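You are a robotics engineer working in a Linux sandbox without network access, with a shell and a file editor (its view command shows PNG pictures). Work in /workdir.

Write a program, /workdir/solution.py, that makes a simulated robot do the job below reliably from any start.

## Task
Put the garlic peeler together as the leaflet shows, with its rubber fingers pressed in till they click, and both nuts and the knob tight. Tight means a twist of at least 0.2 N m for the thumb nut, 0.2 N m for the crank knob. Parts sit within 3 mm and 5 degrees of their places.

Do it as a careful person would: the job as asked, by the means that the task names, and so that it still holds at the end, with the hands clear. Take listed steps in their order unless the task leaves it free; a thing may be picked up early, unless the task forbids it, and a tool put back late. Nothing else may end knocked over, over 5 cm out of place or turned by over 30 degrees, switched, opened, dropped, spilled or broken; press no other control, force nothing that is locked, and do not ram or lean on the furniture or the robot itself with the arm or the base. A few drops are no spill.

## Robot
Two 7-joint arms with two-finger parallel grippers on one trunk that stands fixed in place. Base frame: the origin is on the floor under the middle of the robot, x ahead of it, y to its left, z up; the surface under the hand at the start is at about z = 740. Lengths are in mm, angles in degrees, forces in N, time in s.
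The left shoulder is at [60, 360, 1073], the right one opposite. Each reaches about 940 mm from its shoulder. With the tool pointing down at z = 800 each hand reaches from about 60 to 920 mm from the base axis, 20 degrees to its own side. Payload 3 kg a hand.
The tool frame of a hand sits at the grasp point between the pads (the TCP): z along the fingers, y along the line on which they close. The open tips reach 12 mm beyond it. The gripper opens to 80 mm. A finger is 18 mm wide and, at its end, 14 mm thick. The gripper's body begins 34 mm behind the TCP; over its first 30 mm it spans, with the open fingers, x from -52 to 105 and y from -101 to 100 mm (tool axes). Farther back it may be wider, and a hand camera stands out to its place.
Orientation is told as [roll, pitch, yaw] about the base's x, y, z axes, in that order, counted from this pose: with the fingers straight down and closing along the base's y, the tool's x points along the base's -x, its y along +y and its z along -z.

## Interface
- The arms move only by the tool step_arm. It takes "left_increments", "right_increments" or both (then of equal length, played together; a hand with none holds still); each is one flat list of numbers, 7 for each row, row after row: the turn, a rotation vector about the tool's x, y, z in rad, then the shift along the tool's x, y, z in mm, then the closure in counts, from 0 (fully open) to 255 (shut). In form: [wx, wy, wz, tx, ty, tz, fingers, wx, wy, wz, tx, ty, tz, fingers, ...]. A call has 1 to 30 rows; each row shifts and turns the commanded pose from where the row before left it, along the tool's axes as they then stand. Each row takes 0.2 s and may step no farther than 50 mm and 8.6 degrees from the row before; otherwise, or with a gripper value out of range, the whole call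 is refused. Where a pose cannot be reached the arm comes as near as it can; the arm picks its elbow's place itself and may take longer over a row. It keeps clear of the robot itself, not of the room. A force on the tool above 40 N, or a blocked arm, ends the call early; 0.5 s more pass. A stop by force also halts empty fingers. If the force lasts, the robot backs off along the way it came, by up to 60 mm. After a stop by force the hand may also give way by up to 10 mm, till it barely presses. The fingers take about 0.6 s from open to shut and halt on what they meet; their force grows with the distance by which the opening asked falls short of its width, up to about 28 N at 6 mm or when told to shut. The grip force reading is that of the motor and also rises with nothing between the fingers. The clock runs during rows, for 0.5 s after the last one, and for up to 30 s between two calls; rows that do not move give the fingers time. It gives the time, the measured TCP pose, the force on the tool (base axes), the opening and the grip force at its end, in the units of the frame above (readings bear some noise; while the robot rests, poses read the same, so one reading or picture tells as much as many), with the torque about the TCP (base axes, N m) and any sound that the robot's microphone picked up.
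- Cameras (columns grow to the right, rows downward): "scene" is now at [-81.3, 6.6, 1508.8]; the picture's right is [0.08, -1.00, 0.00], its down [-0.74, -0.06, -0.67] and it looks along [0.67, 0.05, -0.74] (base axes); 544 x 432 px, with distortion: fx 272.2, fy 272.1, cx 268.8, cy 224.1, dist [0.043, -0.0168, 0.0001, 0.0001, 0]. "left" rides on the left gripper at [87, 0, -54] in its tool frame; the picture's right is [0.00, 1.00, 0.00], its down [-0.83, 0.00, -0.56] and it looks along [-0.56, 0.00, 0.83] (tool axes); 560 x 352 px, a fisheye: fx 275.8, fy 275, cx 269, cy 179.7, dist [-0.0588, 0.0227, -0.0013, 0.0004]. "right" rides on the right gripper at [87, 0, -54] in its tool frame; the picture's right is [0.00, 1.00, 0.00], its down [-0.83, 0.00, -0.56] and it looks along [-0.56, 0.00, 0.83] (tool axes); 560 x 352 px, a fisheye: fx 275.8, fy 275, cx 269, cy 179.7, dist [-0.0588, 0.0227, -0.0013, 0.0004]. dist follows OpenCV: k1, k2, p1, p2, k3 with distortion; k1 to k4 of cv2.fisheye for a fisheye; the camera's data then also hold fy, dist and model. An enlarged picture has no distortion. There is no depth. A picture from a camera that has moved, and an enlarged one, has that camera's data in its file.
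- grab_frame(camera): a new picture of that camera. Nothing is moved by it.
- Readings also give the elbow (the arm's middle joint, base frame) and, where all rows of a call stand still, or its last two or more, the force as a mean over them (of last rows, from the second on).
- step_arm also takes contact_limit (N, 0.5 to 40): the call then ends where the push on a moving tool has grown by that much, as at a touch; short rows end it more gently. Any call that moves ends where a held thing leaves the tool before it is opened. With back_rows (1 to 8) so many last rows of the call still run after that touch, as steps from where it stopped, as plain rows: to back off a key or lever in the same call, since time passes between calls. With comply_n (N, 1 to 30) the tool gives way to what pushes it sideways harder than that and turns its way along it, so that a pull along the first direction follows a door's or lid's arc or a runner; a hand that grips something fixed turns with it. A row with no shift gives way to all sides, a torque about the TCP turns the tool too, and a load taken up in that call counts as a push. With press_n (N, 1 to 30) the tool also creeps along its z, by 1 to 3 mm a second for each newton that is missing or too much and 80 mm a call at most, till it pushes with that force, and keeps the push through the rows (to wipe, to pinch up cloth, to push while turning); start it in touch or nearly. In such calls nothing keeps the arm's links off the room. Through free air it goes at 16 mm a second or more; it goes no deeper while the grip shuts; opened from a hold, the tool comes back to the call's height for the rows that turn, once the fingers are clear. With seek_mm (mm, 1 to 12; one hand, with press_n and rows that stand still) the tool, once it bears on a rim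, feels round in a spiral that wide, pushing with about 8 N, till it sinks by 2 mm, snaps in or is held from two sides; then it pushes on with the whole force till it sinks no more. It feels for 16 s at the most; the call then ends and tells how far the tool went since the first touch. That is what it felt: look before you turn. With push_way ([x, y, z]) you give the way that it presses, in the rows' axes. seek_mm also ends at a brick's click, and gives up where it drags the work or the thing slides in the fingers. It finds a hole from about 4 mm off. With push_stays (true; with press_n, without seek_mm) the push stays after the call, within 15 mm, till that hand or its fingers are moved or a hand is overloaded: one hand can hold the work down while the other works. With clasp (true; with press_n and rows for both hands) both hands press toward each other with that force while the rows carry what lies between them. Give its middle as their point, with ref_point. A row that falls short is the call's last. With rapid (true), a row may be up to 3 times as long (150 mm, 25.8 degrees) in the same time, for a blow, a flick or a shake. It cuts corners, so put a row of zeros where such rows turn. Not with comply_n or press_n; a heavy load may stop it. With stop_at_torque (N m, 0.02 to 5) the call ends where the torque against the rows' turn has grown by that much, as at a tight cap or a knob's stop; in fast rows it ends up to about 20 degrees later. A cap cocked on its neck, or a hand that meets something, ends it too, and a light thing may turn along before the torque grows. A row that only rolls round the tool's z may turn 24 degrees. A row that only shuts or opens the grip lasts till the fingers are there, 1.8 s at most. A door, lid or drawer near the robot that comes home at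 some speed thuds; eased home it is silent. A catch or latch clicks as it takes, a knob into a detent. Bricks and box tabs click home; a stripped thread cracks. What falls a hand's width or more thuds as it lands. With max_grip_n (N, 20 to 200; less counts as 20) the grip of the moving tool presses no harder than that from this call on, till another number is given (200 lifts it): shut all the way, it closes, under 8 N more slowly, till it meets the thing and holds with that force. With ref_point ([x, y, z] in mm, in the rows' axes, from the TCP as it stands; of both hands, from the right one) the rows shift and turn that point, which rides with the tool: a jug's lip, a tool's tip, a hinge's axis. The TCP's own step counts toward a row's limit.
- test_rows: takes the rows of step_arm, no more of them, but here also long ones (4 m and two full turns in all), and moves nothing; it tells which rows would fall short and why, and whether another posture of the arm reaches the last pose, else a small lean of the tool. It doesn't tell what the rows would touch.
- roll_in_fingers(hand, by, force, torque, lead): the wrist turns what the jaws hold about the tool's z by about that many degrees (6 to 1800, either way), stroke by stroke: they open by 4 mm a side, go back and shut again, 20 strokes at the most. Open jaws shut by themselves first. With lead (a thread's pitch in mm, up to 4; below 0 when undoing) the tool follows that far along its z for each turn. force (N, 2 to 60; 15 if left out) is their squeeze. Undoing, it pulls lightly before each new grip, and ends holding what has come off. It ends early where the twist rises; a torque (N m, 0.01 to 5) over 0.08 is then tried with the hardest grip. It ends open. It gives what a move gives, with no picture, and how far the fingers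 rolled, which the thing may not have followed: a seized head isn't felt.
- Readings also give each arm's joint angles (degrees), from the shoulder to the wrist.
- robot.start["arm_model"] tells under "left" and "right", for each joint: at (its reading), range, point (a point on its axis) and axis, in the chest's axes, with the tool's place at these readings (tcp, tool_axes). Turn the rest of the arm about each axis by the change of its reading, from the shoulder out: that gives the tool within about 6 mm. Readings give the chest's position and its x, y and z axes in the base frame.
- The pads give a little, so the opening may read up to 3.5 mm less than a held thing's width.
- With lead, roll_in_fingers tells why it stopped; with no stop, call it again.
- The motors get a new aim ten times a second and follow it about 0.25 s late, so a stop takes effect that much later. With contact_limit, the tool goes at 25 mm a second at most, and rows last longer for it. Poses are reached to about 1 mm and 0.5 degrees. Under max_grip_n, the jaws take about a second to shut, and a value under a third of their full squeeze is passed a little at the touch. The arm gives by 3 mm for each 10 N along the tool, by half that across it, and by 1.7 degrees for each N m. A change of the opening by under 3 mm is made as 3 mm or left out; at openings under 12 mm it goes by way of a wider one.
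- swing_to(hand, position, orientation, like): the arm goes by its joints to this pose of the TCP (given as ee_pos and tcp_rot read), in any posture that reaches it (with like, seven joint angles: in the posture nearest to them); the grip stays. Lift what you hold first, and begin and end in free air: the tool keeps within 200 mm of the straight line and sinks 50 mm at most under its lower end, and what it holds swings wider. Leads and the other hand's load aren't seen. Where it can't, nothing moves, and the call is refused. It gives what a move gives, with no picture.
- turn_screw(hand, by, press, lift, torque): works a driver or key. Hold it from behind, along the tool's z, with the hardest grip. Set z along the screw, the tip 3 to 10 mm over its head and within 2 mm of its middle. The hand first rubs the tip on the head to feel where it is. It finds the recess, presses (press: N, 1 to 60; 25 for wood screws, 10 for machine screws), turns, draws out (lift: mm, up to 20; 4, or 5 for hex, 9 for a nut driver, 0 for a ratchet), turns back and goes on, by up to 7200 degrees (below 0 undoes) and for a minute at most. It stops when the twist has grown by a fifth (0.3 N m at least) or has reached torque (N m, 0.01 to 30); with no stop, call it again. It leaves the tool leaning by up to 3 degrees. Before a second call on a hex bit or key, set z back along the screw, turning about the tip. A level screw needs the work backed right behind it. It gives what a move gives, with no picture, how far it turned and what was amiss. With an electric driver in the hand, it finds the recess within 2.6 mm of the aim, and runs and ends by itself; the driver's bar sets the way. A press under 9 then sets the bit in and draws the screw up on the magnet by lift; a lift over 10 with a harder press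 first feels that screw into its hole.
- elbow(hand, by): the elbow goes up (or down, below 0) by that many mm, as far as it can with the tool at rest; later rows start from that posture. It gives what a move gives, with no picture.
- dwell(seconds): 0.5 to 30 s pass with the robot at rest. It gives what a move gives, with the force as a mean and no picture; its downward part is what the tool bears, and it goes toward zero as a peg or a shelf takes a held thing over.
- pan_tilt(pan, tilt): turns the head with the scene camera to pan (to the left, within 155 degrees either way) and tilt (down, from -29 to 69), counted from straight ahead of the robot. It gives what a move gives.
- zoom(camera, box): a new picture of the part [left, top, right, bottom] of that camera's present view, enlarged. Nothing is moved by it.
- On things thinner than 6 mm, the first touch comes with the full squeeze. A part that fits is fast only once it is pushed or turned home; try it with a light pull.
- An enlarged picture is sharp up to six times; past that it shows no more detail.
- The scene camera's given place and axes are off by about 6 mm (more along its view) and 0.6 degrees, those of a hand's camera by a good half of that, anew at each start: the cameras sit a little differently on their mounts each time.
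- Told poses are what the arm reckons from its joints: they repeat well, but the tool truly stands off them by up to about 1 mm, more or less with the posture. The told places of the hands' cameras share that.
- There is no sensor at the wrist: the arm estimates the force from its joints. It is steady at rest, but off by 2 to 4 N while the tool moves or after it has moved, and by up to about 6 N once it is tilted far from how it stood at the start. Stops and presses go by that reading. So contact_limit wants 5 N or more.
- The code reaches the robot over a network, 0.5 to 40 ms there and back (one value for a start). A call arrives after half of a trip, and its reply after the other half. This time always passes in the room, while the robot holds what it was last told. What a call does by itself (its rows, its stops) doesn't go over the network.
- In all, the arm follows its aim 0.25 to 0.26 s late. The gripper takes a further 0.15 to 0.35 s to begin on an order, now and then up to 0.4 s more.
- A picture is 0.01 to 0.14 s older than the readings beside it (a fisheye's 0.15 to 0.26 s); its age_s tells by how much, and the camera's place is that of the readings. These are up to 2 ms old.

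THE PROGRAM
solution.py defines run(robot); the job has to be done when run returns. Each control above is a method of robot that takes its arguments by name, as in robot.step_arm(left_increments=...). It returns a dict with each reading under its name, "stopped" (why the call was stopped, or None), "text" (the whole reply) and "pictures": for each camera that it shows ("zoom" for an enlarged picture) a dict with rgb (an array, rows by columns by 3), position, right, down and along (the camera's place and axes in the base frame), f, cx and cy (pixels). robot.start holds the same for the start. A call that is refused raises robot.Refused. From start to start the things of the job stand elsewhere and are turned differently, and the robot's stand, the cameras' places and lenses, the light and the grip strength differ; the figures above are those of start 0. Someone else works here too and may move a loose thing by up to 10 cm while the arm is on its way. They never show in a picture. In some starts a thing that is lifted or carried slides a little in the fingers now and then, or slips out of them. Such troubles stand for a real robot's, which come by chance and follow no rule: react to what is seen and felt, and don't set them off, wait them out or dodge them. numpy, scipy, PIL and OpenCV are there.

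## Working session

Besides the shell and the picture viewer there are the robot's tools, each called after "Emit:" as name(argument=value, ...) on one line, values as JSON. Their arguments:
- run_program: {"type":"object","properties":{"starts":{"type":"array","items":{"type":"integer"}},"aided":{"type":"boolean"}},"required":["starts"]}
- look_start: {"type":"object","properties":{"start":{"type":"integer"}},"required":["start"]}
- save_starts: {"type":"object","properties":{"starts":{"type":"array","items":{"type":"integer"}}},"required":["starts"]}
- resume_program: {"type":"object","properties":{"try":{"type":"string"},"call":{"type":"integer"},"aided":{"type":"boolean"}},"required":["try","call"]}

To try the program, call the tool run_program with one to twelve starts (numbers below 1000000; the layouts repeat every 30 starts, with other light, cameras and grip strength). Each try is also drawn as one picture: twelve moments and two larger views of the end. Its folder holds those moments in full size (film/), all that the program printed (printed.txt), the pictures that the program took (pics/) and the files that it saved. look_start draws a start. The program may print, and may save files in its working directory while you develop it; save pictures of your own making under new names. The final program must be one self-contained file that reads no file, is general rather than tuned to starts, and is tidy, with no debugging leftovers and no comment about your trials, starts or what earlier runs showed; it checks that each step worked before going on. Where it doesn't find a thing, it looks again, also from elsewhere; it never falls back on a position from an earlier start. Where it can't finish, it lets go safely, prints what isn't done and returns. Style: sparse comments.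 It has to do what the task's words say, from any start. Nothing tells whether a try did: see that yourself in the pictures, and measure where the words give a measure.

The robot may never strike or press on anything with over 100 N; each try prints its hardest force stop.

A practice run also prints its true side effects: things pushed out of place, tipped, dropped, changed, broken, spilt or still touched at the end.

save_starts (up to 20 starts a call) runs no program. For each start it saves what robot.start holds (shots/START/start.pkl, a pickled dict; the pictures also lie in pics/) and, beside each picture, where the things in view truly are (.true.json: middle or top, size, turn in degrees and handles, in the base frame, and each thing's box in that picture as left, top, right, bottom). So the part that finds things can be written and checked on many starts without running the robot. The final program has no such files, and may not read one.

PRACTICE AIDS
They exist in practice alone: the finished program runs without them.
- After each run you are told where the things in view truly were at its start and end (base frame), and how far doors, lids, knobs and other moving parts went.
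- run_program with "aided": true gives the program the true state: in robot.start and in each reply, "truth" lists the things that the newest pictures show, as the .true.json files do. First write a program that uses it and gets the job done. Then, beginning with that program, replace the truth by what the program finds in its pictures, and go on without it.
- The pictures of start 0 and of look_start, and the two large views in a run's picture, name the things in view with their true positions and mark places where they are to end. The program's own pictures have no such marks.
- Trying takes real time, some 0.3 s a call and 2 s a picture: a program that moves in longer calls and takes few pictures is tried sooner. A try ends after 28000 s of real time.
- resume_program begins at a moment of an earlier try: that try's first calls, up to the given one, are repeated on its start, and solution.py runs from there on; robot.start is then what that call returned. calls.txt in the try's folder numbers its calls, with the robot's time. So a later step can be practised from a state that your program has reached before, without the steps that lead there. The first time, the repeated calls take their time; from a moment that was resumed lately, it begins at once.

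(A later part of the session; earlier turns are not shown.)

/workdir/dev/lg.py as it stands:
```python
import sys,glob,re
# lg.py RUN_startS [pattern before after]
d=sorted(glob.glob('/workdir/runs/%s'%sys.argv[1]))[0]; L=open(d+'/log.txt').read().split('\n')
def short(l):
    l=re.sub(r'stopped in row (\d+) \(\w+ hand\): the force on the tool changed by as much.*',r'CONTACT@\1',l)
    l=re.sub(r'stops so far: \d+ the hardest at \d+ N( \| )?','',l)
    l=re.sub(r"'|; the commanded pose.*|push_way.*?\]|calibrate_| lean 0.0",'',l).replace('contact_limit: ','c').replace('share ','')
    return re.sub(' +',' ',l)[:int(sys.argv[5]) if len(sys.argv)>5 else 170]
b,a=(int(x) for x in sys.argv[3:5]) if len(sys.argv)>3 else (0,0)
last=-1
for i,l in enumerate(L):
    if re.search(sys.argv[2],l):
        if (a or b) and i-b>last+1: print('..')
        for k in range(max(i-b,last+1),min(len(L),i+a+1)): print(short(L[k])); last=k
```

Emit:
run_program(starts=[104,106,107,108,109,120,121,122,124,126,127,130], aided=true)

```text
start 104: the program ran to its end; ended at 1834 s after 763 calls; force stops 0; side effects: none; picture: runs/043_start104/film.png
truly, at the start (base frame, mm): peeler base middle [684.0, -71.0, 798.0], turned -85.0 degrees; skin pan middle [750.0, 175.0, 751.0], turned 60.0 degrees; peeler rotor middle [526.0, 172.0, 757.0], turned -87.0 degrees; drive shaft middle [526.0, -384.0, 790.0], turned -88.0 degrees; peeling drum middle [671.0, -287.0, 776.0], turned -97.0 degrees; bearing bar middle [556.0, -51.0, 757.0], turned -94.0 degrees; brass bush middle [423.0, 269.0, 749.0], turned -50.0 degrees; peeler crank middle [583.0, 370.0, 764.0], turned -66.0 degrees; rubber finger middle [419.0, -323.0, 747.0], turned 148.0 degrees; rubber finger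 middle [467.0, -161.0, 747.0], turned 3.0 degrees; rubber finger middle [642.0, -401.0, 747.0], turned -93.0 degrees; rubber finger middle [490.0, -1.0, 747.0], turned 69.0 degrees; rubber finger middle [505.0, -151.0, 747.0], turned 89.0 degrees; rubber finger middle [394.0, -215.0, 747.0], turned -40.0 degrees; thumb nut middle [427.0, -273.0, 748.0], turned -84.0 degrees; thumb nut middle [414.0, -135.0, 748.0], turned -178.0 degrees
truly, at the end (base frame, mm): peeler base middle [683.0, -71.0, 798.0], turned -85.0 degrees; skin pan middle [683.0, -71.0, 766.0], turned 96.0 degrees; peeler rotor middle [684.0, -71.0, 782.0], turned 85.0 degrees; drive shaft middle [684.0, -71.0, 830.0], turned 145.0 degrees; peeling drum middle [683.0, -70.0, 794.0], turned 78.0 degrees; bearing bar middle [684.0, -71.0, 837.0], turned 95.0 degrees; brass bush middle [684.0, -71.0, 841.0], turned -75.0 degrees; peeler crank middle [683.0, -38.0, 874.0], turned 91.0 degrees; rubber finger middle [688.0, -30.0, 787.0], turned -135.0 degrees; rubber finger middle [646.0, -88.0, 787.0], turned -4.0 degrees; rubber finger middle [721.0, -54.0, 787.0], turned 9.0 degrees; rubber finger middle [650.0, -47.0, 787.0], turned -157.0 degrees; rubber finger middle [717.0, -95.0, 787.0], turned -65.0 degrees; rubber finger middle [680.0, -112.0, 787.0], turned -67.0 degrees; thumb nut middle [692.0, -169.0, 850.0], turned -73.0 degrees; thumb nut middle [675.0, 27.0, 850.0], turned -149.0 degrees
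all done, real 2753

start 106: the program ran to its end; ended at 2263 s after 914 calls; force stops 0; side effects: none; picture: runs/043_start106/film.png
truly, at the start (base frame, mm): peeler base middle [574.0, 155.0, 798.0], turned -93.0 degrees; skin pan middle [636.0, 427.0, 751.0], turned 10.0 degrees; peeler rotor middle [448.0, 406.0, 757.0], turned -80.0 degrees; drive shaft middle [405.0, -136.0, 790.0], turned -87.0 degrees; peeling drum middle [548.0, -161.0, 776.0], turned -94.0 degrees; bearing bar middle [463.0, 150.0, 757.0], turned -90.0 degrees; brass bush middle [401.0, 295.0, 749.0], turned 80.0 degrees; peeler crank middle [359.0, 578.0, 764.0], turned 14.0 degrees; rubber finger middle [315.0, -111.0, 747.0], turned -102.0 degrees; rubber finger middle [537.0, 4.0, 747.0], turned 79.0 degrees; rubber finger middle [310.0, 105.0, 747.0], turned -138.0 degrees; rubber finger middle [669.0, -98.0, 747.0], turned -121.0 degrees; rubber finger middle [611.0, -9.0, 747.0], turned 82.0 degrees; rubber finger middle [321.0, -43.0, 747.0], turned 36.0 degrees; thumb nut middle [387.0, 239.0, 748.0], turned -16.0 degrees; thumb nut middle [403.0, 96.0, 748.0], turned -39.0 degrees
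truly, at the end (base frame, mm): peeler base middle [573.0, 154.0, 798.0], turned -94.0 degrees; skin pan middle [573.0, 154.0, 766.0], turned -52.0 degrees; peeler rotor middle [573.0, 155.0, 782.0], turned -173.0 degrees; drive shaft middle [573.0, 154.0, 830.0], turned -112.0 degrees; peeling drum middle [573.0, 154.0, 794.0], turned 20.0 degrees; bearing bar middle [573.0, 154.0, 837.0], turned 86.0 degrees; brass bush middle [573.0, 154.0, 841.0], turned 77.0 degrees; peeler crank middle [565.0, 121.0, 873.0], turned -105.0 degrees; rubber finger middle [548.0, 187.0, 787.0], turned -31.0 degrees; rubber finger middle [589.0, 193.0, 787.0], turned 5.0 degrees; rubber finger middle [557.0, 117.0, 787.0], turned -85.0 degrees; rubber finger middle [598.0, 122.0, 787.0], turned -15.0 degrees; rubber finger middle [532.0, 150.0, 787.0], turned -48.0 degrees; rubber finger middle [613.0, 160.0, 787.0], turned 53.0 degrees; thumb nut middle [567.0, 57.0, 850.0], turned -70.0 degrees; thumb nut middle [579.0, 252.0, 850.0], turned -84.0 degrees
Trouble: the rotor slipped out of the fingers
FALL nut [580. 252. 861.] goal [580. 252. 842.] real 1334
Trouble: the nut slipped (forced)
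Trouble: the crank is not where it was
FALL knob [574. 155. 880.] goal [573. 155. 862.] real 2507
Trouble: the knob slipped (forced)
all done, real 3487

start 107: the program ran to its end; ended at 2182 s after 1024 calls; force stops 1, the hardest at 42 N; side effects: none; picture: runs/043_start107/film.png
truly, at the start (base frame, mm): peeler base middle [620.0, 162.0, 798.0], turned -88.0 degrees; skin pan middle [655.0, 451.0, 751.0], turned 100.0 degrees; peeler rotor middle [475.0, 367.0, 757.0], turned -178.0 degrees; drive shaft middle [440.0, -147.0, 790.0], turned -90.0 degrees; peeling drum middle [650.0, -159.0, 776.0], turned -86.0 degrees; bearing bar middle [513.0, 150.0, 757.0], turned -90.0 degrees; brass bush middle [366.0, 71.0, 749.0], turned 16.0 degrees; peeler crank middle [441.0, 493.0, 764.0], turned 122.0 degrees; rubber finger middle [348.0, 161.0, 747.0], turned 167.0 degrees; rubber finger middle [468.0, 231.0, 747.0], turned -62.0 degrees; rubber finger middle [520.0, -65.0, 747.0], turned -25.0 degrees; rubber finger middle [496.0, -111.0, 747.0], turned 66.0 degrees; rubber finger middle [471.0, 71.0, 747.0], turned -144.0 degrees; rubber finger middle [722.0, 35.0, 747.0], turned 61.0 degrees; thumb nut middle [396.0, 266.0, 748.0], turned -86.0 degrees; thumb nut middle [369.0, -102.0, 748.0], turned 92.0 degrees
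truly, at the end (base frame, mm): peeler base middle [620.0, 162.0, 798.0], turned -88.0 degrees; skin pan middle [620.0, 162.0, 766.0], turned 47.0 degrees; peeler rotor middle [619.0, 162.0, 782.0], turned 82.0 degrees; drive shaft middle [620.0, 162.0, 830.0], turned -95.0 degrees; peeling drum middle [620.0, 163.0, 794.0], turned -49.0 degrees; bearing bar middle [620.0, 162.0, 837.0], turned 92.0 degrees; brass bush middle [620.0, 162.0, 841.0], turned -9.0 degrees; peeler crank middle [620.0, 130.0, 874.0], turned -89.0 degrees; rubber finger middle [614.0, 122.0, 787.0], turned -126.0 degrees; rubber finger middle [652.0, 137.0, 787.0], turned -3.0 degrees; rubber finger middle [657.0, 178.0, 787.0], turned -10.0 degrees; rubber finger middle [587.0, 188.0, 787.0], turned 158.0 degrees; rubber finger middle [625.0, 203.0, 787.0], turned 61.0 degrees; rubber finger middle [581.0, 147.0, 787.0], turned -12.0 degrees; thumb nut middle [624.0, 64.0, 850.0], turned -120.0 degrees; thumb nut middle [616.0, 260.0, 850.0], turned 43.0 degrees
Trouble: the rotor is not where it was
Trouble: the bar slipped out of the fingers
Trouble: the rails could not be gripped
Trouble: the rails could not be gripped
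Trouble: the rails could not be gripped
Trouble: the rails could not be gripped
Trouble: the rails could not be gripped
Trouble: the rails could not be gripped
all done, real 3147

start 108: the program ran to its end; ended at 1996 s after 835 calls; force stops 0; side effects: none; picture: runs/043_start108/film.png
truly, at the start (base frame, mm): peeler base middle [660.0, -100.0, 798.0], turned -104.0 degrees; skin pan middle [680.0, 150.0, 751.0], turned 95.0 degrees; peeler rotor middle [444.0, 137.0, 757.0], turned 177.0 degrees; drive shaft middle [440.0, -397.0, 790.0], turned -90.0 degrees; peeling drum middle [671.0, -372.0, 776.0], turned 68.0 degrees; bearing bar middle [501.0, -65.0, 757.0], turned -100.0 degrees; brass bush middle [456.0, 329.0, 749.0], turned 12.0 degrees; peeler crank middle [649.0, 313.0, 764.0], turned 85.0 degrees; rubber finger middle [533.0, -253.0, 747.0], turned 84.0 degrees; rubber finger middle [558.0, -392.0, 747.0], turned -147.0 degrees; rubber finger middle [372.0, -169.0, 747.0], turned -179.0 degrees; rubber finger middle [509.0, -288.0, 747.0], turned 65.0 degrees; rubber finger middle [409.0, -188.0, 747.0], turned 30.0 degrees; rubber finger middle [398.0, -479.0, 747.0], turned -78.0 degrees; thumb nut middle [348.0, -271.0, 748.0], turned 9.0 degrees; thumb nut middle [408.0, -30.0, 748.0], turned -137.0 degrees
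truly, at the end (base frame, mm): peeler base middle [658.0, -100.0, 798.0], turned -105.0 degrees; skin pan middle [657.0, -100.0, 766.0], turned 111.0 degrees; peeler rotor middle [658.0, -100.0, 782.0], turned -55.0 degrees; drive shaft middle [657.0, -100.0, 830.0], turned 62.0 degrees; peeling drum middle [657.0, -101.0, 794.0], turned 46.0 degrees; bearing bar middle [658.0, -100.0, 837.0], turned -105.0 degrees; brass bush middle [658.0, -100.0, 841.0], turned -32.0 degrees; peeler crank middle [669.0, -69.0, 874.0], turned 68.0 degrees; rubber finger middle [634.0, -66.0, 787.0], turned -19.0 degrees; rubber finger middle [699.0, -97.0, 787.0], turned 46.0 degrees; rubber finger middle [675.0, -63.0, 787.0], turned 25.0 degrees; rubber finger middle [681.0, -134.0, 787.0], turned -65.0 degrees; rubber finger middle [640.0, -137.0, 787.0], turned -72.0 degrees; rubber finger middle [617.0, -103.0, 787.0], turned 33.0 degrees; thumb nut middle [632.0, -194.0, 850.0], turned 50.0 degrees; thumb nut middle [683.0, -5.0, 850.0], turned -160.0 degrees
Trouble: the rotor is not where it was
all done, real 2909

start 109: the program ran to its end; ended at 1988 s after 841 calls; force stops 0; side effects: none; picture: runs/043_start109/film.png
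truly, at the start (base frame, mm): peeler base middle [590.0, 111.0, 798.0], turned -93.0 degrees; skin pan middle [594.0, 354.0, 751.0], turned 96.0 degrees; peeler rotor middle [384.0, 274.0, 757.0], turned -108.0 degrees; drive shaft middle [378.0, -238.0, 790.0], turned -90.0 degrees; peeling drum middle [606.0, -209.0, 776.0], turned -156.0 degrees; bearing bar middle [450.0, 50.0, 757.0], turned -88.0 degrees; brass bush middle [341.0, 444.0, 749.0], turned 140.0 degrees; peeler crank middle [444.0, 389.0, 764.0], turned -176.0 degrees; rubber finger middle [464.0, -147.0, 747.0], turned -172.0 degrees; rubber finger middle [386.0, 11.0, 747.0], turned 68.0 degrees; rubber finger middle [298.0, -182.0, 747.0], turned 36.0 degrees; rubber finger middle [329.0, -5.0, 747.0], turned -42.0 degrees; rubber finger middle [326.0, -259.0, 747.0], turned -74.0 degrees; rubber finger middle [396.0, -329.0, 747.0], turned 65.0 degrees; thumb nut middle [327.0, -50.0, 748.0], turned -150.0 degrees; thumb nut middle [369.0, 142.0, 748.0], turned -70.0 degrees
truly, at the end (base frame, mm): peeler base middle [588.0, 112.0, 798.0], turned -93.0 degrees; skin pan middle [589.0, 112.0, 766.0], turned 41.0 degrees; peeler rotor middle [588.0, 112.0, 782.0], turned -162.0 degrees; peeling drum middle [590.0, 112.0, 794.0], turned -112.0 degrees; bearing bar middle [589.0, 111.0, 837.0], turned -93.0 degrees; brass bush middle [588.0, 111.0, 841.0], turned 44.0 degrees; peeler crank middle [586.0, 78.0, 874.0], turned -95.0 degrees; rubber finger middle [549.0, 99.0, 787.0], turned 140.0 degrees; rubber finger middle [580.0, 72.0, 787.0], turned -133.0 degrees; rubber finger middle [619.0, 84.0, 787.0], turned 90.0 degrees; thumb nut middle [593.0, 209.0, 850.0], turned -142.0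 degrees; thumb nut middle [583.0, 14.0, 850.0], turned -112.0 degrees; crank knob middle [588.0, 110.0, 872.0], turned -45.0 degrees
Trouble: the finger is not where it was
FALL nut [595. 210. 861.] goal [595. 209. 842.] real 1185
Trouble: the nut slipped (forced)
FALL knob [588. 113. 879.] goal [588. 113. 862.] real 2410
Trouble: the knob slipped (forced)
all done, real 3062

start 120: the program ran to its end; ended at 1834 s after 764 calls; force stops 0; side effects: none; picture: runs/043_start120/film.png
truly, at the start (base frame, mm): peeler base middle [712.0, 97.0, 798.0], turned -83.0 degrees; skin pan middle [811.0, 340.0, 751.0], turned -99.0 degrees; peeler rotor middle [472.0, 275.0, 757.0], turned -104.0 degrees; drive shaft middle [490.0, -247.0, 790.0], turned -90.0 degrees; peeling drum middle [667.0, -199.0, 776.0], turned -91.0 degrees; bearing bar middle [579.0, 18.0, 757.0], turned -83.0 degrees; brass bush middle [433.0, 160.0, 749.0], turned 70.0 degrees; peeler crank middle [467.0, 447.0, 764.0], turned -112.0 degrees; rubber finger middle [439.0, -323.0, 747.0], turned 146.0 degrees; rubber finger middle [436.0, -175.0, 747.0], turned -114.0 degrees; rubber finger middle [417.0, -119.0, 747.0], turned -59.0 degrees; rubber finger middle [430.0, 75.0, 747.0], turned 100.0 degrees; rubber finger middle [468.0, -51.0, 747.0], turned -46.0 degrees; rubber finger middle [559.0, -151.0, 747.0], turned -143.0 degrees; thumb nut middle [413.0, -39.0, 748.0], turned 113.0 degrees; thumb nut middle [709.0, -78.0, 748.0], turned 127.0 degrees
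truly, at the end (base frame, mm): peeler base middle [711.0, 96.0, 798.0], turned -83.0 degrees; skin pan middle [711.0, 96.0, 766.0], turned -107.0 degrees; peeler rotor middle [710.0, 97.0, 782.0], turned -154.0 degrees; drive shaft middle [711.0, 96.0, 830.0], turned -94.0 degrees; peeling drum middle [711.0, 96.0, 794.0], turned -19.0 degrees; bearing bar middle [711.0, 96.0, 837.0], turned -83.0 degrees; brass bush middle [711.0, 96.0, 841.0], turned 74.0 degrees; peeler crank middle [713.0, 64.0, 874.0], turned -88.0 degrees; rubber finger middle [747.0, 115.0, 787.0], turned -97.0 degrees; rubber finger middle [676.0, 119.0, 787.0], turned -77.0 degrees; rubber finger middle [674.0, 78.0, 787.0], turned -106.0 degrees; rubber finger middle [745.0, 74.0, 787.0], turned 173.0 degrees; rubber finger middle [708.0, 56.0, 787.0], turned -127.0 degrees; rubber finger middle [713.0, 138.0, 787.0], turned -136.0 degrees; thumb nut middle [699.0, 194.0, 850.0], turned 88.0 degrees; thumb nut middle [722.0, -1.0, 850.0], turned 103.0 degrees
Trouble: the finger could not be gripped
all done, real 2841

start 121: the program ran to its end; ended at 2145 s after 907 calls; force stops 0; side effects: none; picture: runs/043_start121/film.png
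truly, at the start (base frame, mm): peeler base middle [585.0, 100.0, 798.0], turned -90.0 degrees; skin pan middle [572.0, 371.0, 751.0], turned -105.0 degrees; peeler rotor middle [385.0, 311.0, 757.0], turned -88.0 degrees; drive shaft middle [390.0, -197.0, 790.0], turned -90.0 degrees; peeling drum middle [644.0, -172.0, 776.0], turned 7.0 degrees; bearing bar middle [463.0, 100.0, 757.0], turned -90.0 degrees; brass bush middle [692.0, 49.0, 749.0], turned -173.0 degrees; peeler crank middle [362.0, 507.0, 764.0], turned -155.0 degrees; rubber finger middle [571.0, -57.0, 747.0], turned -96.0 degrees; rubber finger middle [392.0, 184.0, 747.0], turned 77.0 degrees; rubber finger middle [332.0, -245.0, 747.0], turned -179.0 degrees; rubber finger middle [466.0, -155.0, 747.0], turned -166.0 degrees; rubber finger middle [303.0, 15.0, 747.0], turned -120.0 degrees; rubber finger middle [369.0, 57.0, 747.0], turned 128.0 degrees; thumb nut middle [329.0, 125.0, 748.0], turned 174.0 degrees; thumb nut middle [399.0, 112.0, 748.0], turned -124.0 degrees
truly, at the end (base frame, mm): peeler base middle [585.0, 100.0, 798.0], turned -90.0 degrees; skin pan middle [585.0, 100.0, 766.0], turned 143.0 degrees; peeler rotor middle [585.0, 100.0, 782.0], turned 14.0 degrees; drive shaft middle [585.0, 101.0, 830.0], turned 134.0 degrees; peeling drum middle [585.0, 101.0, 794.0], turned 30.0 degrees; bearing bar middle [585.0, 101.0, 837.0], turned 90.0 degrees; brass bush middle [585.0, 101.0, 841.0], turned 78.0 degrees; peeler crank middle [590.0, 134.0, 873.0], turned 81.0 degrees; rubber finger middle [625.0, 110.0, 787.0], turned -146.0 degrees; rubber finger middle [557.0, 130.0, 787.0], turned 101.0 degrees; rubber finger middle [613.0, 70.0, 787.0], turned -60.0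 degrees; rubber finger middle [597.0, 139.0, 787.0], turned -162.0 degrees; rubber finger middle [574.0, 61.0, 787.0], turned -138.0 degrees; rubber finger middle [545.0, 90.0, 787.0], turned 43.0 degrees; thumb nut middle [585.0, 2.0, 850.0], turned 117.0 degrees; thumb nut middle [585.0, 198.0, 850.0], turned -70.0 degrees
FALL nut [585. 199. 861.] goal [585. 199. 842.] real 1238
Trouble: the nut slipped (forced)
FALL knob [584.  99. 879.] goal [584. 100. 862.] real 2259
Trouble: the knob slipped (forced)
all done, real 3168

start 122: the program ran to its end; ended at 2137 s after 894 calls; force stops 1, the hardest at 40 N; side effects: none; picture: runs/043_start122/film.png
truly, at the start (base frame, mm): peeler base middle [698.0, 56.0, 798.0], turned 96.0 degrees; skin pan middle [689.0, 339.0, 751.0], turned 68.0 degrees; peeler rotor middle [495.0, 260.0, 757.0], turned -90.0 degrees; drive shaft middle [484.0, -220.0, 790.0], turned -92.0 degrees; peeling drum middle [673.0, -175.0, 776.0], turned -90.0 degrees; bearing bar middle [562.0, 65.0, 757.0], turned -92.0 degrees; brass bush middle [465.0, 12.0, 749.0], turned -16.0 degrees; peeler crank middle [483.0, 433.0, 764.0], turned 157.0 degrees; rubber finger middle [402.0, -267.0, 747.0], turned -14.0 degrees; rubber finger middle [463.0, 76.0, 747.0], turned 136.0 degrees; rubber finger middle [579.0, -226.0, 747.0], turned 78.0 degrees; rubber finger middle [452.0, -300.0, 747.0], turned -144.0 degrees; rubber finger middle [397.0, 110.0, 747.0], turned -161.0 degrees; rubber finger middle [684.0, -283.0, 747.0], turned -69.0 degrees; thumb nut middle [412.0, -204.0, 748.0], turned -80.0 degrees; thumb nut middle [408.0, 158.0, 748.0], turned -38.0 degrees
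truly, at the end (base frame, mm): peeler base middle [697.0, 55.0, 798.0], turned 96.0 degrees; skin pan middle [698.0, 55.0, 766.0], turned 81.0 degrees; peeler rotor middle [697.0, 56.0, 782.0], turned -158.0 degrees; drive shaft middle [698.0, 55.0, 830.0], turned -35.0 degrees; peeling drum middle [698.0, 55.0, 794.0], turned -29.0 degrees; bearing bar middle [697.0, 55.0, 837.0], turned -84.0 degrees; brass bush middle [698.0, 55.0, 841.0], turned 7.0 degrees; peeler crank middle [699.0, 22.0, 874.0], turned -89.0 degrees; rubber finger middle [691.0, 15.0, 787.0], turned 32.0 degrees; rubber finger middle [729.0, 30.0, 787.0], turned -66.0 degrees; rubber finger middle [665.0, 81.0, 787.0], turned 124.0 degrees; rubber finger middle [735.0, 71.0, 787.0], turned 58.0 degrees; rubber finger middle [703.0, 96.0, 787.0], turned -144.0 degrees; rubber finger middle [659.0, 41.0, 787.0], turned -16.0 degrees; thumb nut middle [687.0, 153.0, 850.0], turned -153.0 degrees; thumb nut middle [707.0, -42.0, 850.0], turned -138.0 degrees
Trouble: the bar slipped out of the fingers
Trouble: the nut is not where it was
Trouble: the crank slipped out of the fingers
all done, real 3157

start 124: the program ran to its end; ended at 2127 s after 888 calls; force stops 1, the hardest at 61 N; side effects: none; picture: runs/043_start124/film.png
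truly, at the start (base frame, mm): peeler base middle [699.0, 49.0, 798.0], turned -91.0 degrees; skin pan middle [688.0, 321.0, 751.0], turned -170.0 degrees; peeler rotor middle [484.0, 280.0, 757.0], turned 92.0 degrees; drive shaft middle [490.0, -247.0, 790.0], turned -90.0 degrees; peeling drum middle [663.0, -177.0, 776.0], turned -8.0 degrees; bearing bar middle [578.0, 52.0, 757.0], turned -89.0 degrees; brass bush middle [435.0, 145.0, 749.0], turned 74.0 degrees; peeler crank middle [633.0, 532.0, 764.0], turned 96.0 degrees; rubber finger middle [549.0, -180.0, 747.0], turned -108.0 degrees; rubber finger middle [397.0, -161.0, 747.0], turned -25.0 degrees; rubber finger middle [406.0, -84.0, 747.0], turned -37.0 degrees; rubber finger middle [511.0, 5.0, 747.0], turned -81.0 degrees; rubber finger middle [637.0, -286.0, 747.0], turned 155.0 degrees; rubber finger middle [432.0, 9.0, 747.0], turned 32.0 degrees; thumb nut middle [487.0, 64.0, 748.0], turned -167.0 degrees; thumb nut middle [497.0, -51.0, 748.0], turned 49.0 degrees
truly, at the end (base frame, mm): peeler base middle [699.0, 49.0, 798.0], turned -91.0 degrees; skin pan middle [699.0, 49.0, 766.0], turned -122.0 degrees; peeler rotor middle [699.0, 49.0, 782.0], turned 137.0 degrees; drive shaft middle [699.0, 50.0, 830.0], turned 19.0 degrees; peeling drum middle [700.0, 49.0, 794.0], turned 59.0 degrees; bearing bar middle [699.0, 50.0, 837.0], turned 89.0 degrees; brass bush middle [699.0, 50.0, 841.0], turned 89.0 degrees; peeler crank middle [701.0, 83.0, 874.0], turned 86.0 degrees; rubber finger middle [729.0, 21.0, 787.0], turned -28.0 degrees; rubber finger middle [660.0, 37.0, 787.0], turned 154.0 degrees; rubber finger middle [669.0, 77.0, 787.0], turned 172.0 degrees; rubber finger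 middle [738.0, 61.0, 787.0], turned 151.0 degrees; rubber finger middle [690.0, 9.0, 787.0], turned 35.0 degrees; rubber finger middle [708.0, 89.0, 787.0], turned 49.0 degrees; thumb nut middle [701.0, 147.0, 850.0], turned 143.0 degrees; thumb nut middle [697.0, -49.0, 850.0], turned 24.0 degrees
Trouble: the nut is not where it was
Trouble: the bush is not where it was
all done, real 3435

start 126: the program ran to its end; ended at 2034 s after 872 calls; force stops 0; side effects: none; picture: runs/043_start126/film.png
truly, at the start (base frame, mm): peeler base middle [693.0, 66.0, 798.0], turned -104.0 degrees; skin pan middle [723.0, 332.0, 751.0], turned -97.0 degrees; peeler rotor middle [505.0, 267.0, 757.0], turned 169.0 degrees; drive shaft middle [490.0, -247.0, 790.0], turned -90.0 degrees; peeling drum middle [712.0, -164.0, 776.0], turned -72.0 degrees; bearing bar middle [563.0, 50.0, 757.0], turned -90.0 degrees; brass bush middle [478.0, -52.0, 749.0], turned -159.0 degrees; peeler crank middle [608.0, 501.0, 764.0], turned -139.0 degrees; rubber finger middle [541.0, -272.0, 747.0], turned -132.0 degrees; rubber finger middle [412.0, -188.0, 747.0], turned 139.0 degrees; rubber finger middle [596.0, -321.0, 747.0], turned 89.0 degrees; rubber finger middle [648.0, -292.0, 747.0], turned 96.0 degrees; rubber finger middle [423.0, -39.0, 747.0], turned -105.0 degrees; rubber finger middle [558.0, -174.0, 747.0], turned 74.0 degrees; thumb nut middle [497.0, 2.0, 748.0], turned 60.0 degrees; thumb nut middle [500.0, 105.0, 748.0], turned -174.0 degrees
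truly, at the end (base frame, mm): peeler base middle [693.0, 66.0, 798.0], turned -104.0 degrees; skin pan middle [693.0, 66.0, 766.0], turned -167.0 degrees; peeler rotor middle [693.0, 66.0, 782.0], turned 109.0 degrees; drive shaft middle [693.0, 65.0, 830.0], turned -70.0 degrees; peeling drum middle [694.0, 66.0, 794.0], turned -10.0 degrees; bearing bar middle [693.0, 65.0, 837.0], turned -104.0 degrees; brass bush middle [693.0, 65.0, 841.0], turned -145.0 degrees; peeler crank middle [674.0, 37.0, 873.0], turned -124.0 degrees; rubber finger middle [652.0, 74.0, 787.0], turned -169.0 degrees; rubber finger middle [666.0, 35.0, 787.0], turned 33.0 degrees; rubber finger middle [733.0, 58.0, 787.0], turned -163.0 degrees; rubber finger middle [706.0, 27.0, 787.0], turned -101.0 degrees; rubber finger middle [719.0, 97.0, 787.0], turned 2.0 degrees; rubber finger middle [693.0, 94.0, 782.0], turned 54.0 degrees; thumb nut middle [669.0, -29.0, 850.0], turned 52.0 degrees; thumb nut middle [717.0, 161.0, 850.0], turned 140.0 degrees
Trouble: the pan is not where it was
Not done: a finger has not clicked
Trouble: the bar is not where it was
Trouble: the rails could not be gripped
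all done, real 3066

start 127: the program ran to its end; ended at 1844 s after 771 calls; force stops 0; side effects: none; picture: runs/043_start127/film.png
truly, at the start (base frame, mm): peeler base middle [660.0, -21.0, 798.0], turned -86.0 degrees; skin pan middle [621.0, 234.0, 751.0], turned -105.0 degrees; peeler rotor middle [442.0, 226.0, 757.0], turned 9.0 degrees; drive shaft middle [490.0, -320.0, 790.0], turned -76.0 degrees; peeling drum middle [620.0, -235.0, 776.0], turned -90.0 degrees; bearing bar middle [520.0, -12.0, 757.0], turned -75.0 degrees; brass bush middle [432.0, -123.0, 749.0], turned 117.0 degrees; peeler crank middle [426.0, 378.0, 764.0], turned -177.0 degrees; rubber finger middle [636.0, -333.0, 747.0], turned -173.0 degrees; rubber finger middle [364.0, -228.0, 747.0], turned -21.0 degrees; rubber finger middle [359.0, 50.0, 747.0], turned 116.0 degrees; rubber finger middle [350.0, -141.0, 747.0], turned 26.0 degrees; rubber finger middle [512.0, -201.0, 747.0], turned -69.0 degrees; rubber finger middle [513.0, -364.0, 747.0], turned -19.0 degrees; thumb nut middle [430.0, 68.0, 748.0], turned -132.0 degrees; thumb nut middle [409.0, -61.0, 748.0], turned -8.0 degrees
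truly, at the end (base frame, mm): peeler base middle [658.0, -20.0, 798.0], turned -86.0 degrees; skin pan middle [658.0, -20.0, 766.0], turned -130.0 degrees; peeler rotor middle [658.0, -20.0, 782.0], turned 142.0 degrees; drive shaft middle [658.0, -20.0, 830.0], turned 82.0 degrees; peeling drum middle [658.0, -19.0, 794.0], turned 137.0 degrees; bearing bar middle [658.0, -20.0, 837.0], turned -86.0 degrees; brass bush middle [658.0, -20.0, 841.0], turned 152.0 degrees; peeler crank middle [659.0, 13.0, 874.0], turned 89.0 degrees; rubber finger middle [690.0, -46.0, 787.0], turned -79.0 degrees; rubber finger middle [664.0, 20.0, 787.0], turned -142.0 degrees; rubber finger middle [626.0, 5.0, 787.0], turned 112.0 degrees; rubber finger middle [620.0, -35.0, 787.0], turned -126.0 degrees; rubber finger middle [696.0, -5.0, 787.0], turned -119.0 degrees; rubber finger middle [652.0, -61.0, 787.0], turned -137.0 degrees; thumb nut middle [650.0, 78.0, 850.0], turned -171.0 degrees; thumb nut middle [665.0, -118.0, 850.0], turned -81.0 degrees
all done, real 2825

start 130: the program ran to its end; ended at 1844 s after 752 calls; force stops 0; side effects: none; picture: runs/043_start130/film.png
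truly, at the start (base frame, mm): peeler base middle [633.0, 147.0, 798.0], turned -95.0 degrees; skin pan middle [665.0, 378.0, 751.0], turned 11.0 degrees; peeler rotor middle [425.0, 400.0, 757.0], turned 109.0 degrees; drive shaft middle [440.0, -147.0, 790.0], turned -90.0 degrees; peeling drum middle [694.0, -194.0, 776.0], turned 50.0 degrees; bearing bar middle [508.0, 144.0, 757.0], turned -94.0 degrees; brass bush middle [432.0, 194.0, 749.0], turned -127.0 degrees; peeler crank middle [505.0, 551.0, 764.0], turned -124.0 degrees; rubber finger middle [393.0, -185.0, 747.0], turned -83.0 degrees; rubber finger middle [497.0, -88.0, 747.0], turned 38.0 degrees; rubber finger middle [380.0, 26.0, 747.0], turned 107.0 degrees; rubber finger middle [503.0, -234.0, 747.0], turned 155.0 degrees; rubber finger middle [419.0, -242.0, 747.0], turned 17.0 degrees; rubber finger middle [342.0, -10.0, 747.0], turned 173.0 degrees; thumb nut middle [444.0, 258.0, 748.0], turned -152.0 degrees; thumb nut middle [540.0, 416.0, 748.0], turned -133.0 degrees
truly, at the end (base frame, mm): peeler base middle [633.0, 147.0, 798.0], turned -95.0 degrees; skin pan middle [633.0, 147.0, 766.0], turned -15.0 degrees; peeler rotor middle [632.0, 147.0, 782.0], turned 70.0 degrees; drive shaft middle [633.0, 147.0, 830.0], turned -110.0 degrees; peeling drum middle [633.0, 147.0, 794.0], turned 115.0 degrees; bearing bar middle [632.0, 147.0, 837.0], turned -95.0 degrees; brass bush middle [633.0, 147.0, 841.0], turned 168.0 degrees; peeler crank middle [625.0, 115.0, 874.0], turned -104.0 degrees; rubber finger middle [606.0, 178.0, 787.0], turned 14.0 degrees; rubber finger middle [592.0, 140.0, 787.0], turned -152.0 degrees; rubber finger middle [646.0, 185.0, 787.0], turned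 -62.0 degrees; rubber finger middle [673.0, 154.0, 787.0], turned -146.0 degrees; rubber finger middle [619.0, 108.0, 787.0], turned 23.0 degrees; rubber finger middle [659.0, 115.0, 787.0], turned 99.0 degrees; thumb nut middle [624.0, 49.0, 850.0], turned -179.0 degrees; thumb nut middle [642.0, 244.0, 850.0], turned 153.0 degrees
Trouble: the rotor is not where it was
all done, real 2772
```

```bash
cd /workdir; python dev/lg.py 043_start126 'Not done: a finger' 48 3 200 | grep -v 'both'
```

```text
..
 > lower left [ 0.7 0.6 -1.6] tilt 0.0 F[1.1, 4.2, 2.9]
 TRUTH {name: rubber finger, centre: [733.0, 71.0, 790.0], yaw: -145.0, tilt: 4, foot_top_z: [769.0, 810.0]}
 #316 t619 r {c18} p[676.1 27.6 799.9] e[1.5 1.5 20.2] F[1 3 2] w12.9 heard: snap | CONTACT@10
 > pressed snap True z -4.2 F[1.1, 3.3, 2.0]
 TRUTH {name: rubber finger, centre: [677.0, 28.0, 787.0], yaw: 52.0, tilt: 0, foot_top_z: [767.0, 807.0]}
 TRUTH {name: rubber finger, centre: [718.0, 34.0, 787.0], yaw: -82.0, tilt: 0, foot_top_z: [767.0, 807.0]}
== step 6 finger call 319 t 623 real 707
 [100] l spot finger 0.87 d[-1. -0.5 0.4] r[ 0. -0. -1.5] -> [ 551.2 -193.2 748.6] yaw 74.3 lean 92.2
 [101] l spot finger 0.39 d[ 2.1 11.2 0.5] r[-0. 0. -0.3] -> [ 564.7 -142.9 748.7] yaw -104.5 lean 92.2
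 #325 t645 elbow l {hand: left by: 400} p[609.9 -186.3 825.7] e[0.8 -0.2 0.5] F[-2 -2 1] w49.9 [32 62 21 60 -22 61 39] 
 [102] l spot finger 0.80 d[-0.5 0.5 0. ] r[ 0. -0. -0.4] -> [ 550.5 -192.8 748.6] yaw 74.0 lean 92.2
 #330 t651 l {c9} p[556.7 -174.3 752.7] e[-0.3 -0.7 -0.4] F[-1 -1 3] w49.9 
 > grasp finger [ 551. -193. 748.] w37.2/40.0 cost 0.3 gap 4.3
 TRUTH {name: rubber finger, centre: [449.0, 29.0, 789.0], yaw: 43.0, tilt: 92, foot_top_z: [781.0, 798.0]}
 #338 t669 l {c9} p[449.7 28.4 752.6] e[0.6 -0.5 -0.3] F[2 0 5] w37.2 
 > lower left [ 1. -0.4 -1.7] tilt 0.1 F[2.5, -0.3, 5.1]
 TRUTH {name: rubber finger, centre: [451.0, 27.0, 747.0], yaw: -37.0, tilt: 92, foot_top_z: [738.0, 757.0]}
 > put down at [435. 15. 749.]
 [103] l spot rotor 0.95 d[-1.4 -1. -0.3] r[ 0. -0. -1.9] -> [691.7 66.3 764.7] yaw -112.2
 #346 t685 elbow r {hand: right by: 400} p[250.4 -698.9 1099.5] e[0.4 1.1 -0.5] F[1 1 -1] w23.9 [-40 -31 -19 143 -10 67 -22] 
 [104] r spot finger 0.99 d[ 1.6 -1.4 -0.5] r[ 0. -0. -0.2] -> [437.4 13.1 748.6] yaw 45.1 lean 92.2
 [105] r spot finger 0.49 d[ 1.5 -1.4 -0.2] r[-0. 0. 0.] -> [465.5 41.4 748.9] yaw -134.7 lean 92.2
 [106] r spot finger 0.99 d[-0.8 -0.7 0.6] r[-0. 0. 0.] -> [436.6 12.3 749.2] yaw 45.2 lean 92.2
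 #354 t700 r {c9} p[445.7 20.9 754.1] e[-0.3 0.1 0.2] F[0 1 2] w23.9 
 > grasp finger [437. 13. 748.] w13.1/14.0 cost 0.0 gap 10.8
 [107] r check_hold finger 0.91 d[-0.3 -1.1 0.1] r[-0. -0.3 0.9] -> [470.5 -3.7 817.4] yaw 90.0 lean 46.6
 [108] l receive finger 0.92 d[ 0.2 -1.7 0.2] r[ 0.1 0.2 -0. ] -> [468.7 -3.5 817.3] yaw 90.0 lean 46.5
 [109] l receive finger 1.00 d[ 0.1 0.1 -0.1] r[-0.2 -0.3 0. ] -> [468.9 -3.5 817.4] yaw 90.0 lean 46.8
 #369 t722 l {c8} p[469.1 22.2 841.7] e[0.4 0.6 0.3] F[-3 0 2] w28.2 
 #375 t730 elbow r {hand: right by: 400} p[469.8 -85.2 913.8] e[-0.2 0.1 -0.6] F[1 1 1] w27.9 [-40 11 67 144 73 31 -129] 
 [110] l check_hold finger 0.53 d[ 0.1 -0.8 0.2] r[-0.3 -0.8 0.1] -> [468. -4. 817.8] yaw 89.9 lean 47.5
 [111] l check_hold finger 0.72 d[-4.7 2.7 0.8] r[-0.1 0.1 -3.7] -> [467.9 -7.2 817.6] yaw 89.8 lean 43.0
 #378 t737 elbow l {hand: left by: 400} p[469.0 21.9 841.7] e[0.3 0.3 0.3] F[-1 0 1] w12.2 [6 22 28 134 90 29 -143] 
 TRUTH {name: rubber finger, centre: [664.0, 100.0, 805.0], yaw: 6.0, tilt: 4, foot_top_z: [785.0, 826.0]}
 [112] l check_hold finger 0.70 d[-0.1 0.1 0. ] r[0.1 0.1 0.3] -> [666.8 99.2 782.6] yaw 172.6 lean 0.4
 TRUTH {name: rubber finger, centre: [718.0, 35.0, 790.0], yaw: -82.0, tilt: 3, foot_top_z: [769.0, 810.0]}
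 #384 t747 l {c9} p[662.0 99.9 809.1] e[-0.2 -0.4 4.8] F[-1 0 3] w12.2 CONTACT@9
 > lower left [0.2 0.1 4.2] tilt 0.1 F[-0.7, -0.5, 2.7]
 #385 t750 l {c18} p[662.3 99.8 808.8] e[0.3 -0.1 21.9] F[-1 -1 5] w12.2 CONTACT@8
 TRUTH {name: rubber finger, centre: [679.0, 29.0, 789.0], yaw: 54.0, tilt: 4, foot_top_z: [769.0, 810.0]}
 #386 t753 l {c31} p[668.1 98.2 805.2] e[5.8 -1.6 30.3] F[-2 -1 9] w12.3 CONTACT@17
 TRUTH {name: rubber finger, centre: [674.0, 94.0, 789.0], yaw: 11.0, tilt: 31, foot_top_z: [767.0, 812.0]}
 TRUTH {name: rubber finger, centre: [682.0, 27.0, 787.0], yaw: 58.0, tilt: 0, foot_top_z: [767.0, 807.0]}
 TRUTH {name: rubber finger, centre: [682.0, 96.0, 782.0], yaw: -116.0, tilt: 92, foot_top_z: [773.0, 792.0]}
 #390 t763 l {c31} p[677.5 94.9 809.9] e[9.4 -3.3 17.7] F[0 -1 3] w0.0 CONTACT@23
Not done: a finger has not clicked
 > pressed snap False z -99.0 F[0.4, -0.7, 2.6]
 TRUTH {name: rubber finger, centre: [703.0, 106.0, 787.0], yaw: 29.0, tilt: 0, foot_top_z: [767.0, 807.0]}
== step 7 finger call 393 t 767 real 868
```

```bash
cd /workdir; python dev/lg.py 043_start126 'rails' 1 2 200 | grep -v 'both' | tail -30; echo ======; python dev/lg.py 043_start107 'rails could not' 9 0 200 | grep -v 'both' | head -50
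```

```text
..
 calib scene misfit 0.48 [0.9 1.72 2.48] [ 0.08 -0.08 -0.43] [506.5 268.1 740. ] yaw -11.4
 > things [(leaflet, [843, 46]), (base, [692, 66]), (bar, [562, 50]), (rails, [562, 50]), (block, [490, -184]), (shaft, [490, -246]), (rotor, [504, 267]), (pan, [722, 333]), (drum, [713, -163]), (fing
== step 0 pan call 32 t 66 real 114
 [10] l spot pan 0.83 d[ 0.1 -0.1 -0.6] r[0. 0. 0.] -> [721.7 332.4 739.4] yaw -1.8
..
 #44 t106 dwell r {seconds: 0.5} p[248.8 -699.2 1100.0] e[-1.2 0.8 0.0] F[0 2 1] w80.0 
 > things [(leaflet, [843, 46]), (base, [693, 67]), (bar, [562, 50]), (rails, [562, 50]), (block, [490, -184]), (shaft, [490, -246]), (rotor, [504, 267]), (pan, [644, 373]), (drum, [713, -163]), (fing
 [27] l spot pan 0.72 d[ 0.6 0.1 -0.9] r[ 0. -0. 0.] -> [644.2 372.8 739.1] yaw 6.4
 [28] l examine pan 0.64 d[ 0.7 0. -1.3] r[ 0. -0. 0.4] -> [644.3 372.8 738.7] yaw 6.8
..
 > things [(leaflet, [843, 46]), (block, [490, -184])] missing []
 [223] r spot rails 0.78 d[ 2. 0.7 -0.3] r[-0. 0. 0.1] -> [501.2 228.3 739.7] yaw 114.8
 [224] r spot rails 0.70 d[ 1.2 1.3 -1.1] r[-0. -0. 1.] -> [502.4 229.6 738.9] yaw -64.1
 #826 t1969 r {c9} p[509.7 171.1 764.6] e[0.4 0.2 11.3] F[1 1 3] w20.0 CONTACT@6
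 !! Lost(the rails could not be gripped) grasp:1451 < g:2079 < take:1435 < tidy_up:1950
Trouble: the rails could not be gripped
 #834 t1984 dwell r {seconds: 0.5} p[250.1 -699.8 1099.9] e[0.1 0.2 -0.1] F[0 0 0] w20.0 
 > things [(leaflet, [843, 46]), (block, [490, -184])] missing []
..
 > things [(leaflet, [843, 46]), (block, [490, -184])] missing []
 [225] r spot rails 0.78 d[-0.8 -0.5 -0.4] r[-0. 0. -1.1] -> [501.3 228.1 739.6] yaw -65.4
 [226] r spot rails 0.76 d[ 1. 0.5 -0.9] r[ 0. -0. 0.8] -> [502.3 228.6 739.1] yaw 115.4
 #859 t2006 r {c9} p[461.7 270.3 754.3] e[0.0 -0.0 -0.0] F[-1 1 1] w20.0 
 > grasp rails [502. 229. 740.] w9.0/10.0 cost 1.0 gap 28.0
 #867 t2022 r {c9} p[544.6 105.9 753.9] e[0.3 0.5 1.7] F[1 1 4] w9.0 
 > lower left [ 0.5 0.4 -0.2] tilt 0.1 F[1.4, 0.9, 3.8]
======
..
 #793 t1904 l {stop_at_torque: 0.55} p[620.0 162.7 877.9] e[0.5 -0.8 0.6] F[4 -1 -2] w26.9 M[0.23 0.23 0.12]
 [206] l tighten knob 0.79 d[-0. 0.2 0.3] r[ 0. 0. -9.] -> [619.8 162.7 862.3] yaw -49.3
 > tighten True
 #805 t1928 dwell r {seconds: 0.5} p[249.4 -698.6 1101.7] e[-0.6 1.4 1.7] F[1 -2 2] w0.0 
 > things [(leaflet, [810, 76]), (block, [441, -85])] missing []
 [207] l spot rails 0.70 d[-5.6 11.2 0.5] r[-0. -0. -0.1] -> [512.5 -11. 740.5] yaw 80.6
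 [208] l spot rails 0.74 d[-0.3 -0.2 -0.1] r[-0. -0. -0.8] -> [512.2 -11.1 739.9] yaw -100.2
 #820 t1944 l {c9} p[520.2 -69.0 764.3] e[-0.4 -1.1 9.8] F[1 0 -2] w19.9 CONTACT@6
 !! Lost(the rails could not be gripped) grasp:1451 < g:2079 < take:1435 < tidy_up:1950
Trouble: the rails could not be gripped
 #827 t1958 dwell r {seconds: 0.5} p[249.6 -698.7 1101.5] e[-0.4 1.3 1.5] F[4 -1 1] w0.0 
 > things [(leaflet, [810, 76]), (block, [441, -85])] missing []
 #836 t1962 dwell r {seconds: 0.5} p[249.6 -698.7 1101.5] e[-0.4 1.3 1.5] F[4 -1 1] w0.0 
 > things [(leaflet, [810, 76]), (block, [441, -85])] missing []
 [209] r spot rails 0.76 d[ 1.6 -1.2 -0. ] r[-0. -0. 1.] -> [513.6 -12. 740. ] yaw -99.2
 [210] r spot rails 0.53 d[-1.7 -0.1 -0.1] r[-0. -0. -1.7] -> [511.9 -12.2 739.9] yaw -100.9
 #851 t1977 r {c9} p[522.4 -68.3 763.8] e[0.3 1.2 9.6] F[2 -3 1] w20.1 CONTACT@6
 !! Lost(the rails could not be gripped) grasp:1451 < g:2079 < take:1435 < tidy_up:1950
Trouble: the rails could not be gripped
 #858 t1990 dwell r {seconds: 0.5} p[250.1 -699.6 1101.4] e[0.1 0.4 1.4] F[2 -1 1] w20.1 
 > things [(leaflet, [810, 76]), (block, [441, -85])] missing []
 #867 t1993 dwell r {seconds: 0.5} p[250.1 -699.6 1101.4] e[0.1 0.4 1.4] F[2 -1 1] w20.1 
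 > things [(leaflet, [810, 76]), (block, [441, -85])] missing []
 [211] r spot rails 0.70 d[ 0.1 0.4 -0.4] r[-0. -0. -0.6] -> [513.4 -11.7 739.6] yaw -99.9
 [212] r spot rails 0.78 d[ 0.1 -0.2 -0.2] r[-0. -0. 0.1] -> [513.5 -11.9 739.8] yaw -99.8
 #883 t2010 r {c9} p[522.7 -69.0 764.9] e[0.5 0.1 8.8] F[3 -2 1] w20.1 CONTACT@6
 !! Lost(the rails could not be gripped) grasp:1451 < g:2079 < take:1435 < tidy_up:1950
Trouble: the rails could not be gripped
 #890 t2022 dwell r {seconds: 0.5} p[252.3 -699.5 1101.6] e[2.3 0.5 1.6] F[2 -1 -1] w20.1 
 > things [(leaflet, [810, 76]), (block, [441, -85])] missing []
 #899 t2026 dwell r {seconds: 0.5} p[252.3 -699.5 1101.6] e[2.3 0.5 1.6] F[2 -1 -1] w20.1 
 > things [(leaflet, [810, 76]), (block, [441, -85])] missing []
 [213] l spot rails 0.78 d[ 0.7 0.1 -0.2] r[-0. -0. 0.1] -> [514.1 -11.6 739.8] yaw -99.8
 [214] l spot rails 0.55 d[-3.6 1.1 -0.9] r[-0. -0. -3.3] -> [510.5 -10.5 739.2] yaw -103.1
 #913 t2041 l {c9} p[516.0 -69.2 765.7] e[0.5 -1.1 10.3] F[1 1 0] w19.7 CONTACT@6
 !! Lost(the rails could not be gripped) grasp:1451 < g:2079 < take:1435 < tidy_up:1950
Trouble: the rails could not be gripped
 #921 t2056 dwell r {seconds: 0.5} p[252.5 -699.8 1101.4] e[2.5 0.2 1.4] F[2 -1 2] w20.1 
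 > things [(leaflet, [810, 76]), (block, [441, -85])] missing []
 #930 t2060 dwell r {seconds: 0.5} p[252.5 -699.7 1101.4] e[2.5 0.3 1.4] F[2 -1 2] w20.1 
 > things [(leaflet, [810, 76]), (block, [441, -85])] missing []
 [215] r spot rails 0.47 d[ 7.9 -2.3 0.3] r[0. 0. 5.2] -> [518.4 -12.8 740.3] yaw -97.9
 [216] r spot rails 0.65 d[-4.7 0.7 -0.3] r[-0. -0. -3.] -> [513.7 -12.1 739.7] yaw -100.9
 #946 t2076 r {c9} p[521.4 -69.9 763.6] e[-0.1 0.3 9.3] F[1 -1 2] w20.1 CONTACT@6
 !! Lost(the rails could not be gripped) grasp:1451 < g:2079 < take:1435 < tidy_up:1950
Trouble: the rails could not be gripped
 #953 t2089 dwell r {seconds: 0.5} p[249.8 -699.6 1100.8] e[-0.2 0.4 0.8] F[0 -1 1] w20.1 
 > things [(leaflet, [810, 76]), (block, [441, -85])] missing []
 #962 t2092 dwell r {seconds: 0.5} p[249.8 -699.6 1100.8] e[-0.2 0.4 0.8] F[0 -1 1] w20.1 
```

```bash
cd /workdir; for s in 107 122 124; do echo == $s; python dev/lg.py 043_start$s 'exceed|above 40|force stop|too high|[4-9][0-9] N' 5 2 230 | grep -v both | head -12; done
```

```text
== 107
..
 [133] l spot bar 0.93 d[ 0.4 0.1 -0.4] r[ 0. -0. -0.] -> [512.8 150.6 752.4] yaw -90.2
 #526 t999 l {c9} p[512.0 50.6 768.5] e[-0.2 -0.1 0.5] F[1 -1 1] w47.8 
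 > grasp bar [513. 151. 752.] w37.7/38.0 cost 2.9 gap 6.1
 TRUTH {name: bearing bar, centre: [648.0, -77.0, 746.0], yaw: 179.0, tilt: 1, foot_top_z: [740.0, 751.0]}
 #531 t1009 l p[524.9 -74.3 931.7] e[-5.1 -14.3 135.8] F[0 -2 0] w0.0 stopped in row 24 (left hand): the force on the tool passed its limit at 42 N (the readings are from after the stop)
 travel failed: goal [630. -42. 796. -0. -30. -93.] at [636. -43. 933. -1. -30. -93.] joints [64.2, 20.1, -21.3, 121.6, -38.9, 21.0, -100.8] strain 0.08
 !! Lost(the bar slipped out of the fingers) check_load:900 < play:888 < travel:992 < _trav:2118 < put_down:1501 < g:2079 < set_aside:1553 < fetch:1681 < fit:1891
== 122
..
 [183] l check_hold bush 0.99 d[-0.1 -0. 0.1] r[0.1 0.2 0. ] -> [696.7 55.3 881.8] yaw -69.1 lean 0.5
 [184] l spot bearing 0.68 d[-0.2 0.3 0.6] r[-0. 0. 0.] -> [698.2 56.2 832.6] yaw -84.1
 [185] l check_hold bush 0.99 d[ 0. 0. -0.] r[-0. -0. -0.] -> [699. 55.8 882. ] yaw -69.1 lean 0.3
 #744 t1699 l {c9} p[698.3 56.2 864.1] e[0.1 0.4 9.1] F[0 1 0] w26.3 CONTACT@20
 > lower left [0.3 0.2 8.2] tilt 0.3 F[-0.3, 1.4, 0.3]
 #745 t1707 l {press_n: 28 seek_mm: 3 } p[697.6 55.4 856.6] e[-0.7 -0.8 -7.5] F[2 3 0] w26.3 the left tool went since the first touch: [-0.8 -1.0 -7.6] | stopped in row 3 (left hand): the force on the tool passed its limit at 40 N
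 #746 t1710 l {c28} p[697.7 55.4 856.5] e[0.1 0.0 31.1] F[-2 4 1] w26.3 CONTACT@10
 TRUTH {name: brass bush, centre: [698.0, 55.0, 841.0], yaw: 5.0, tilt: 1, foot_top_z: [832.0, 851.0]}
== 124
..
 [176] l check_hold bush 0.97 d[ 0.1 -0.2 -0.2] r[-0. -0. -0.] -> [485.7 309.2 779.4] yaw -45.3
 TRUTH {name: brass bush, centre: [701.0, 49.0, 890.0], yaw: 49.0, tilt: 0, foot_top_z: [881.0, 899.0]}
 [177] l check_hold bush 0.96 d[ 0. 0. -0.] r[ 0. 0. -0.] -> [699.8 49.8 880.7] yaw -75.8
 #691 t1598 l {c9} p[699.6 49.7 863.5] e[0.5 0.0 9.4] F[1 1 2] w26.9 CONTACT@21
 > lower left [ 0.5 -0.1 7.8] tilt 0.4 F[1.3, 1.1, 2.0]
 #692 t1604 l {press_n: 28 seek_mm: 3 } p[699.0 49.9 854.5] e[-0.6 0.2 -9.0] F[0 0 2] w26.5 the left tool went since the first touch: [-0.3 0.4 -8.7] | stopped in row 3 (left hand): the force on the tool passed its limit at 61 N (
 #693 t1607 l {c28} p[699.1 49.8 854.5] e[0.1 -0.1 31.2] F[-4 2 4] w26.5 CONTACT@11
 TRUTH {name: brass bush, centre: [699.0, 49.0, 847.0], yaw: 57.0, tilt: 3, foot_top_z: [837.0, 857.0]}
```

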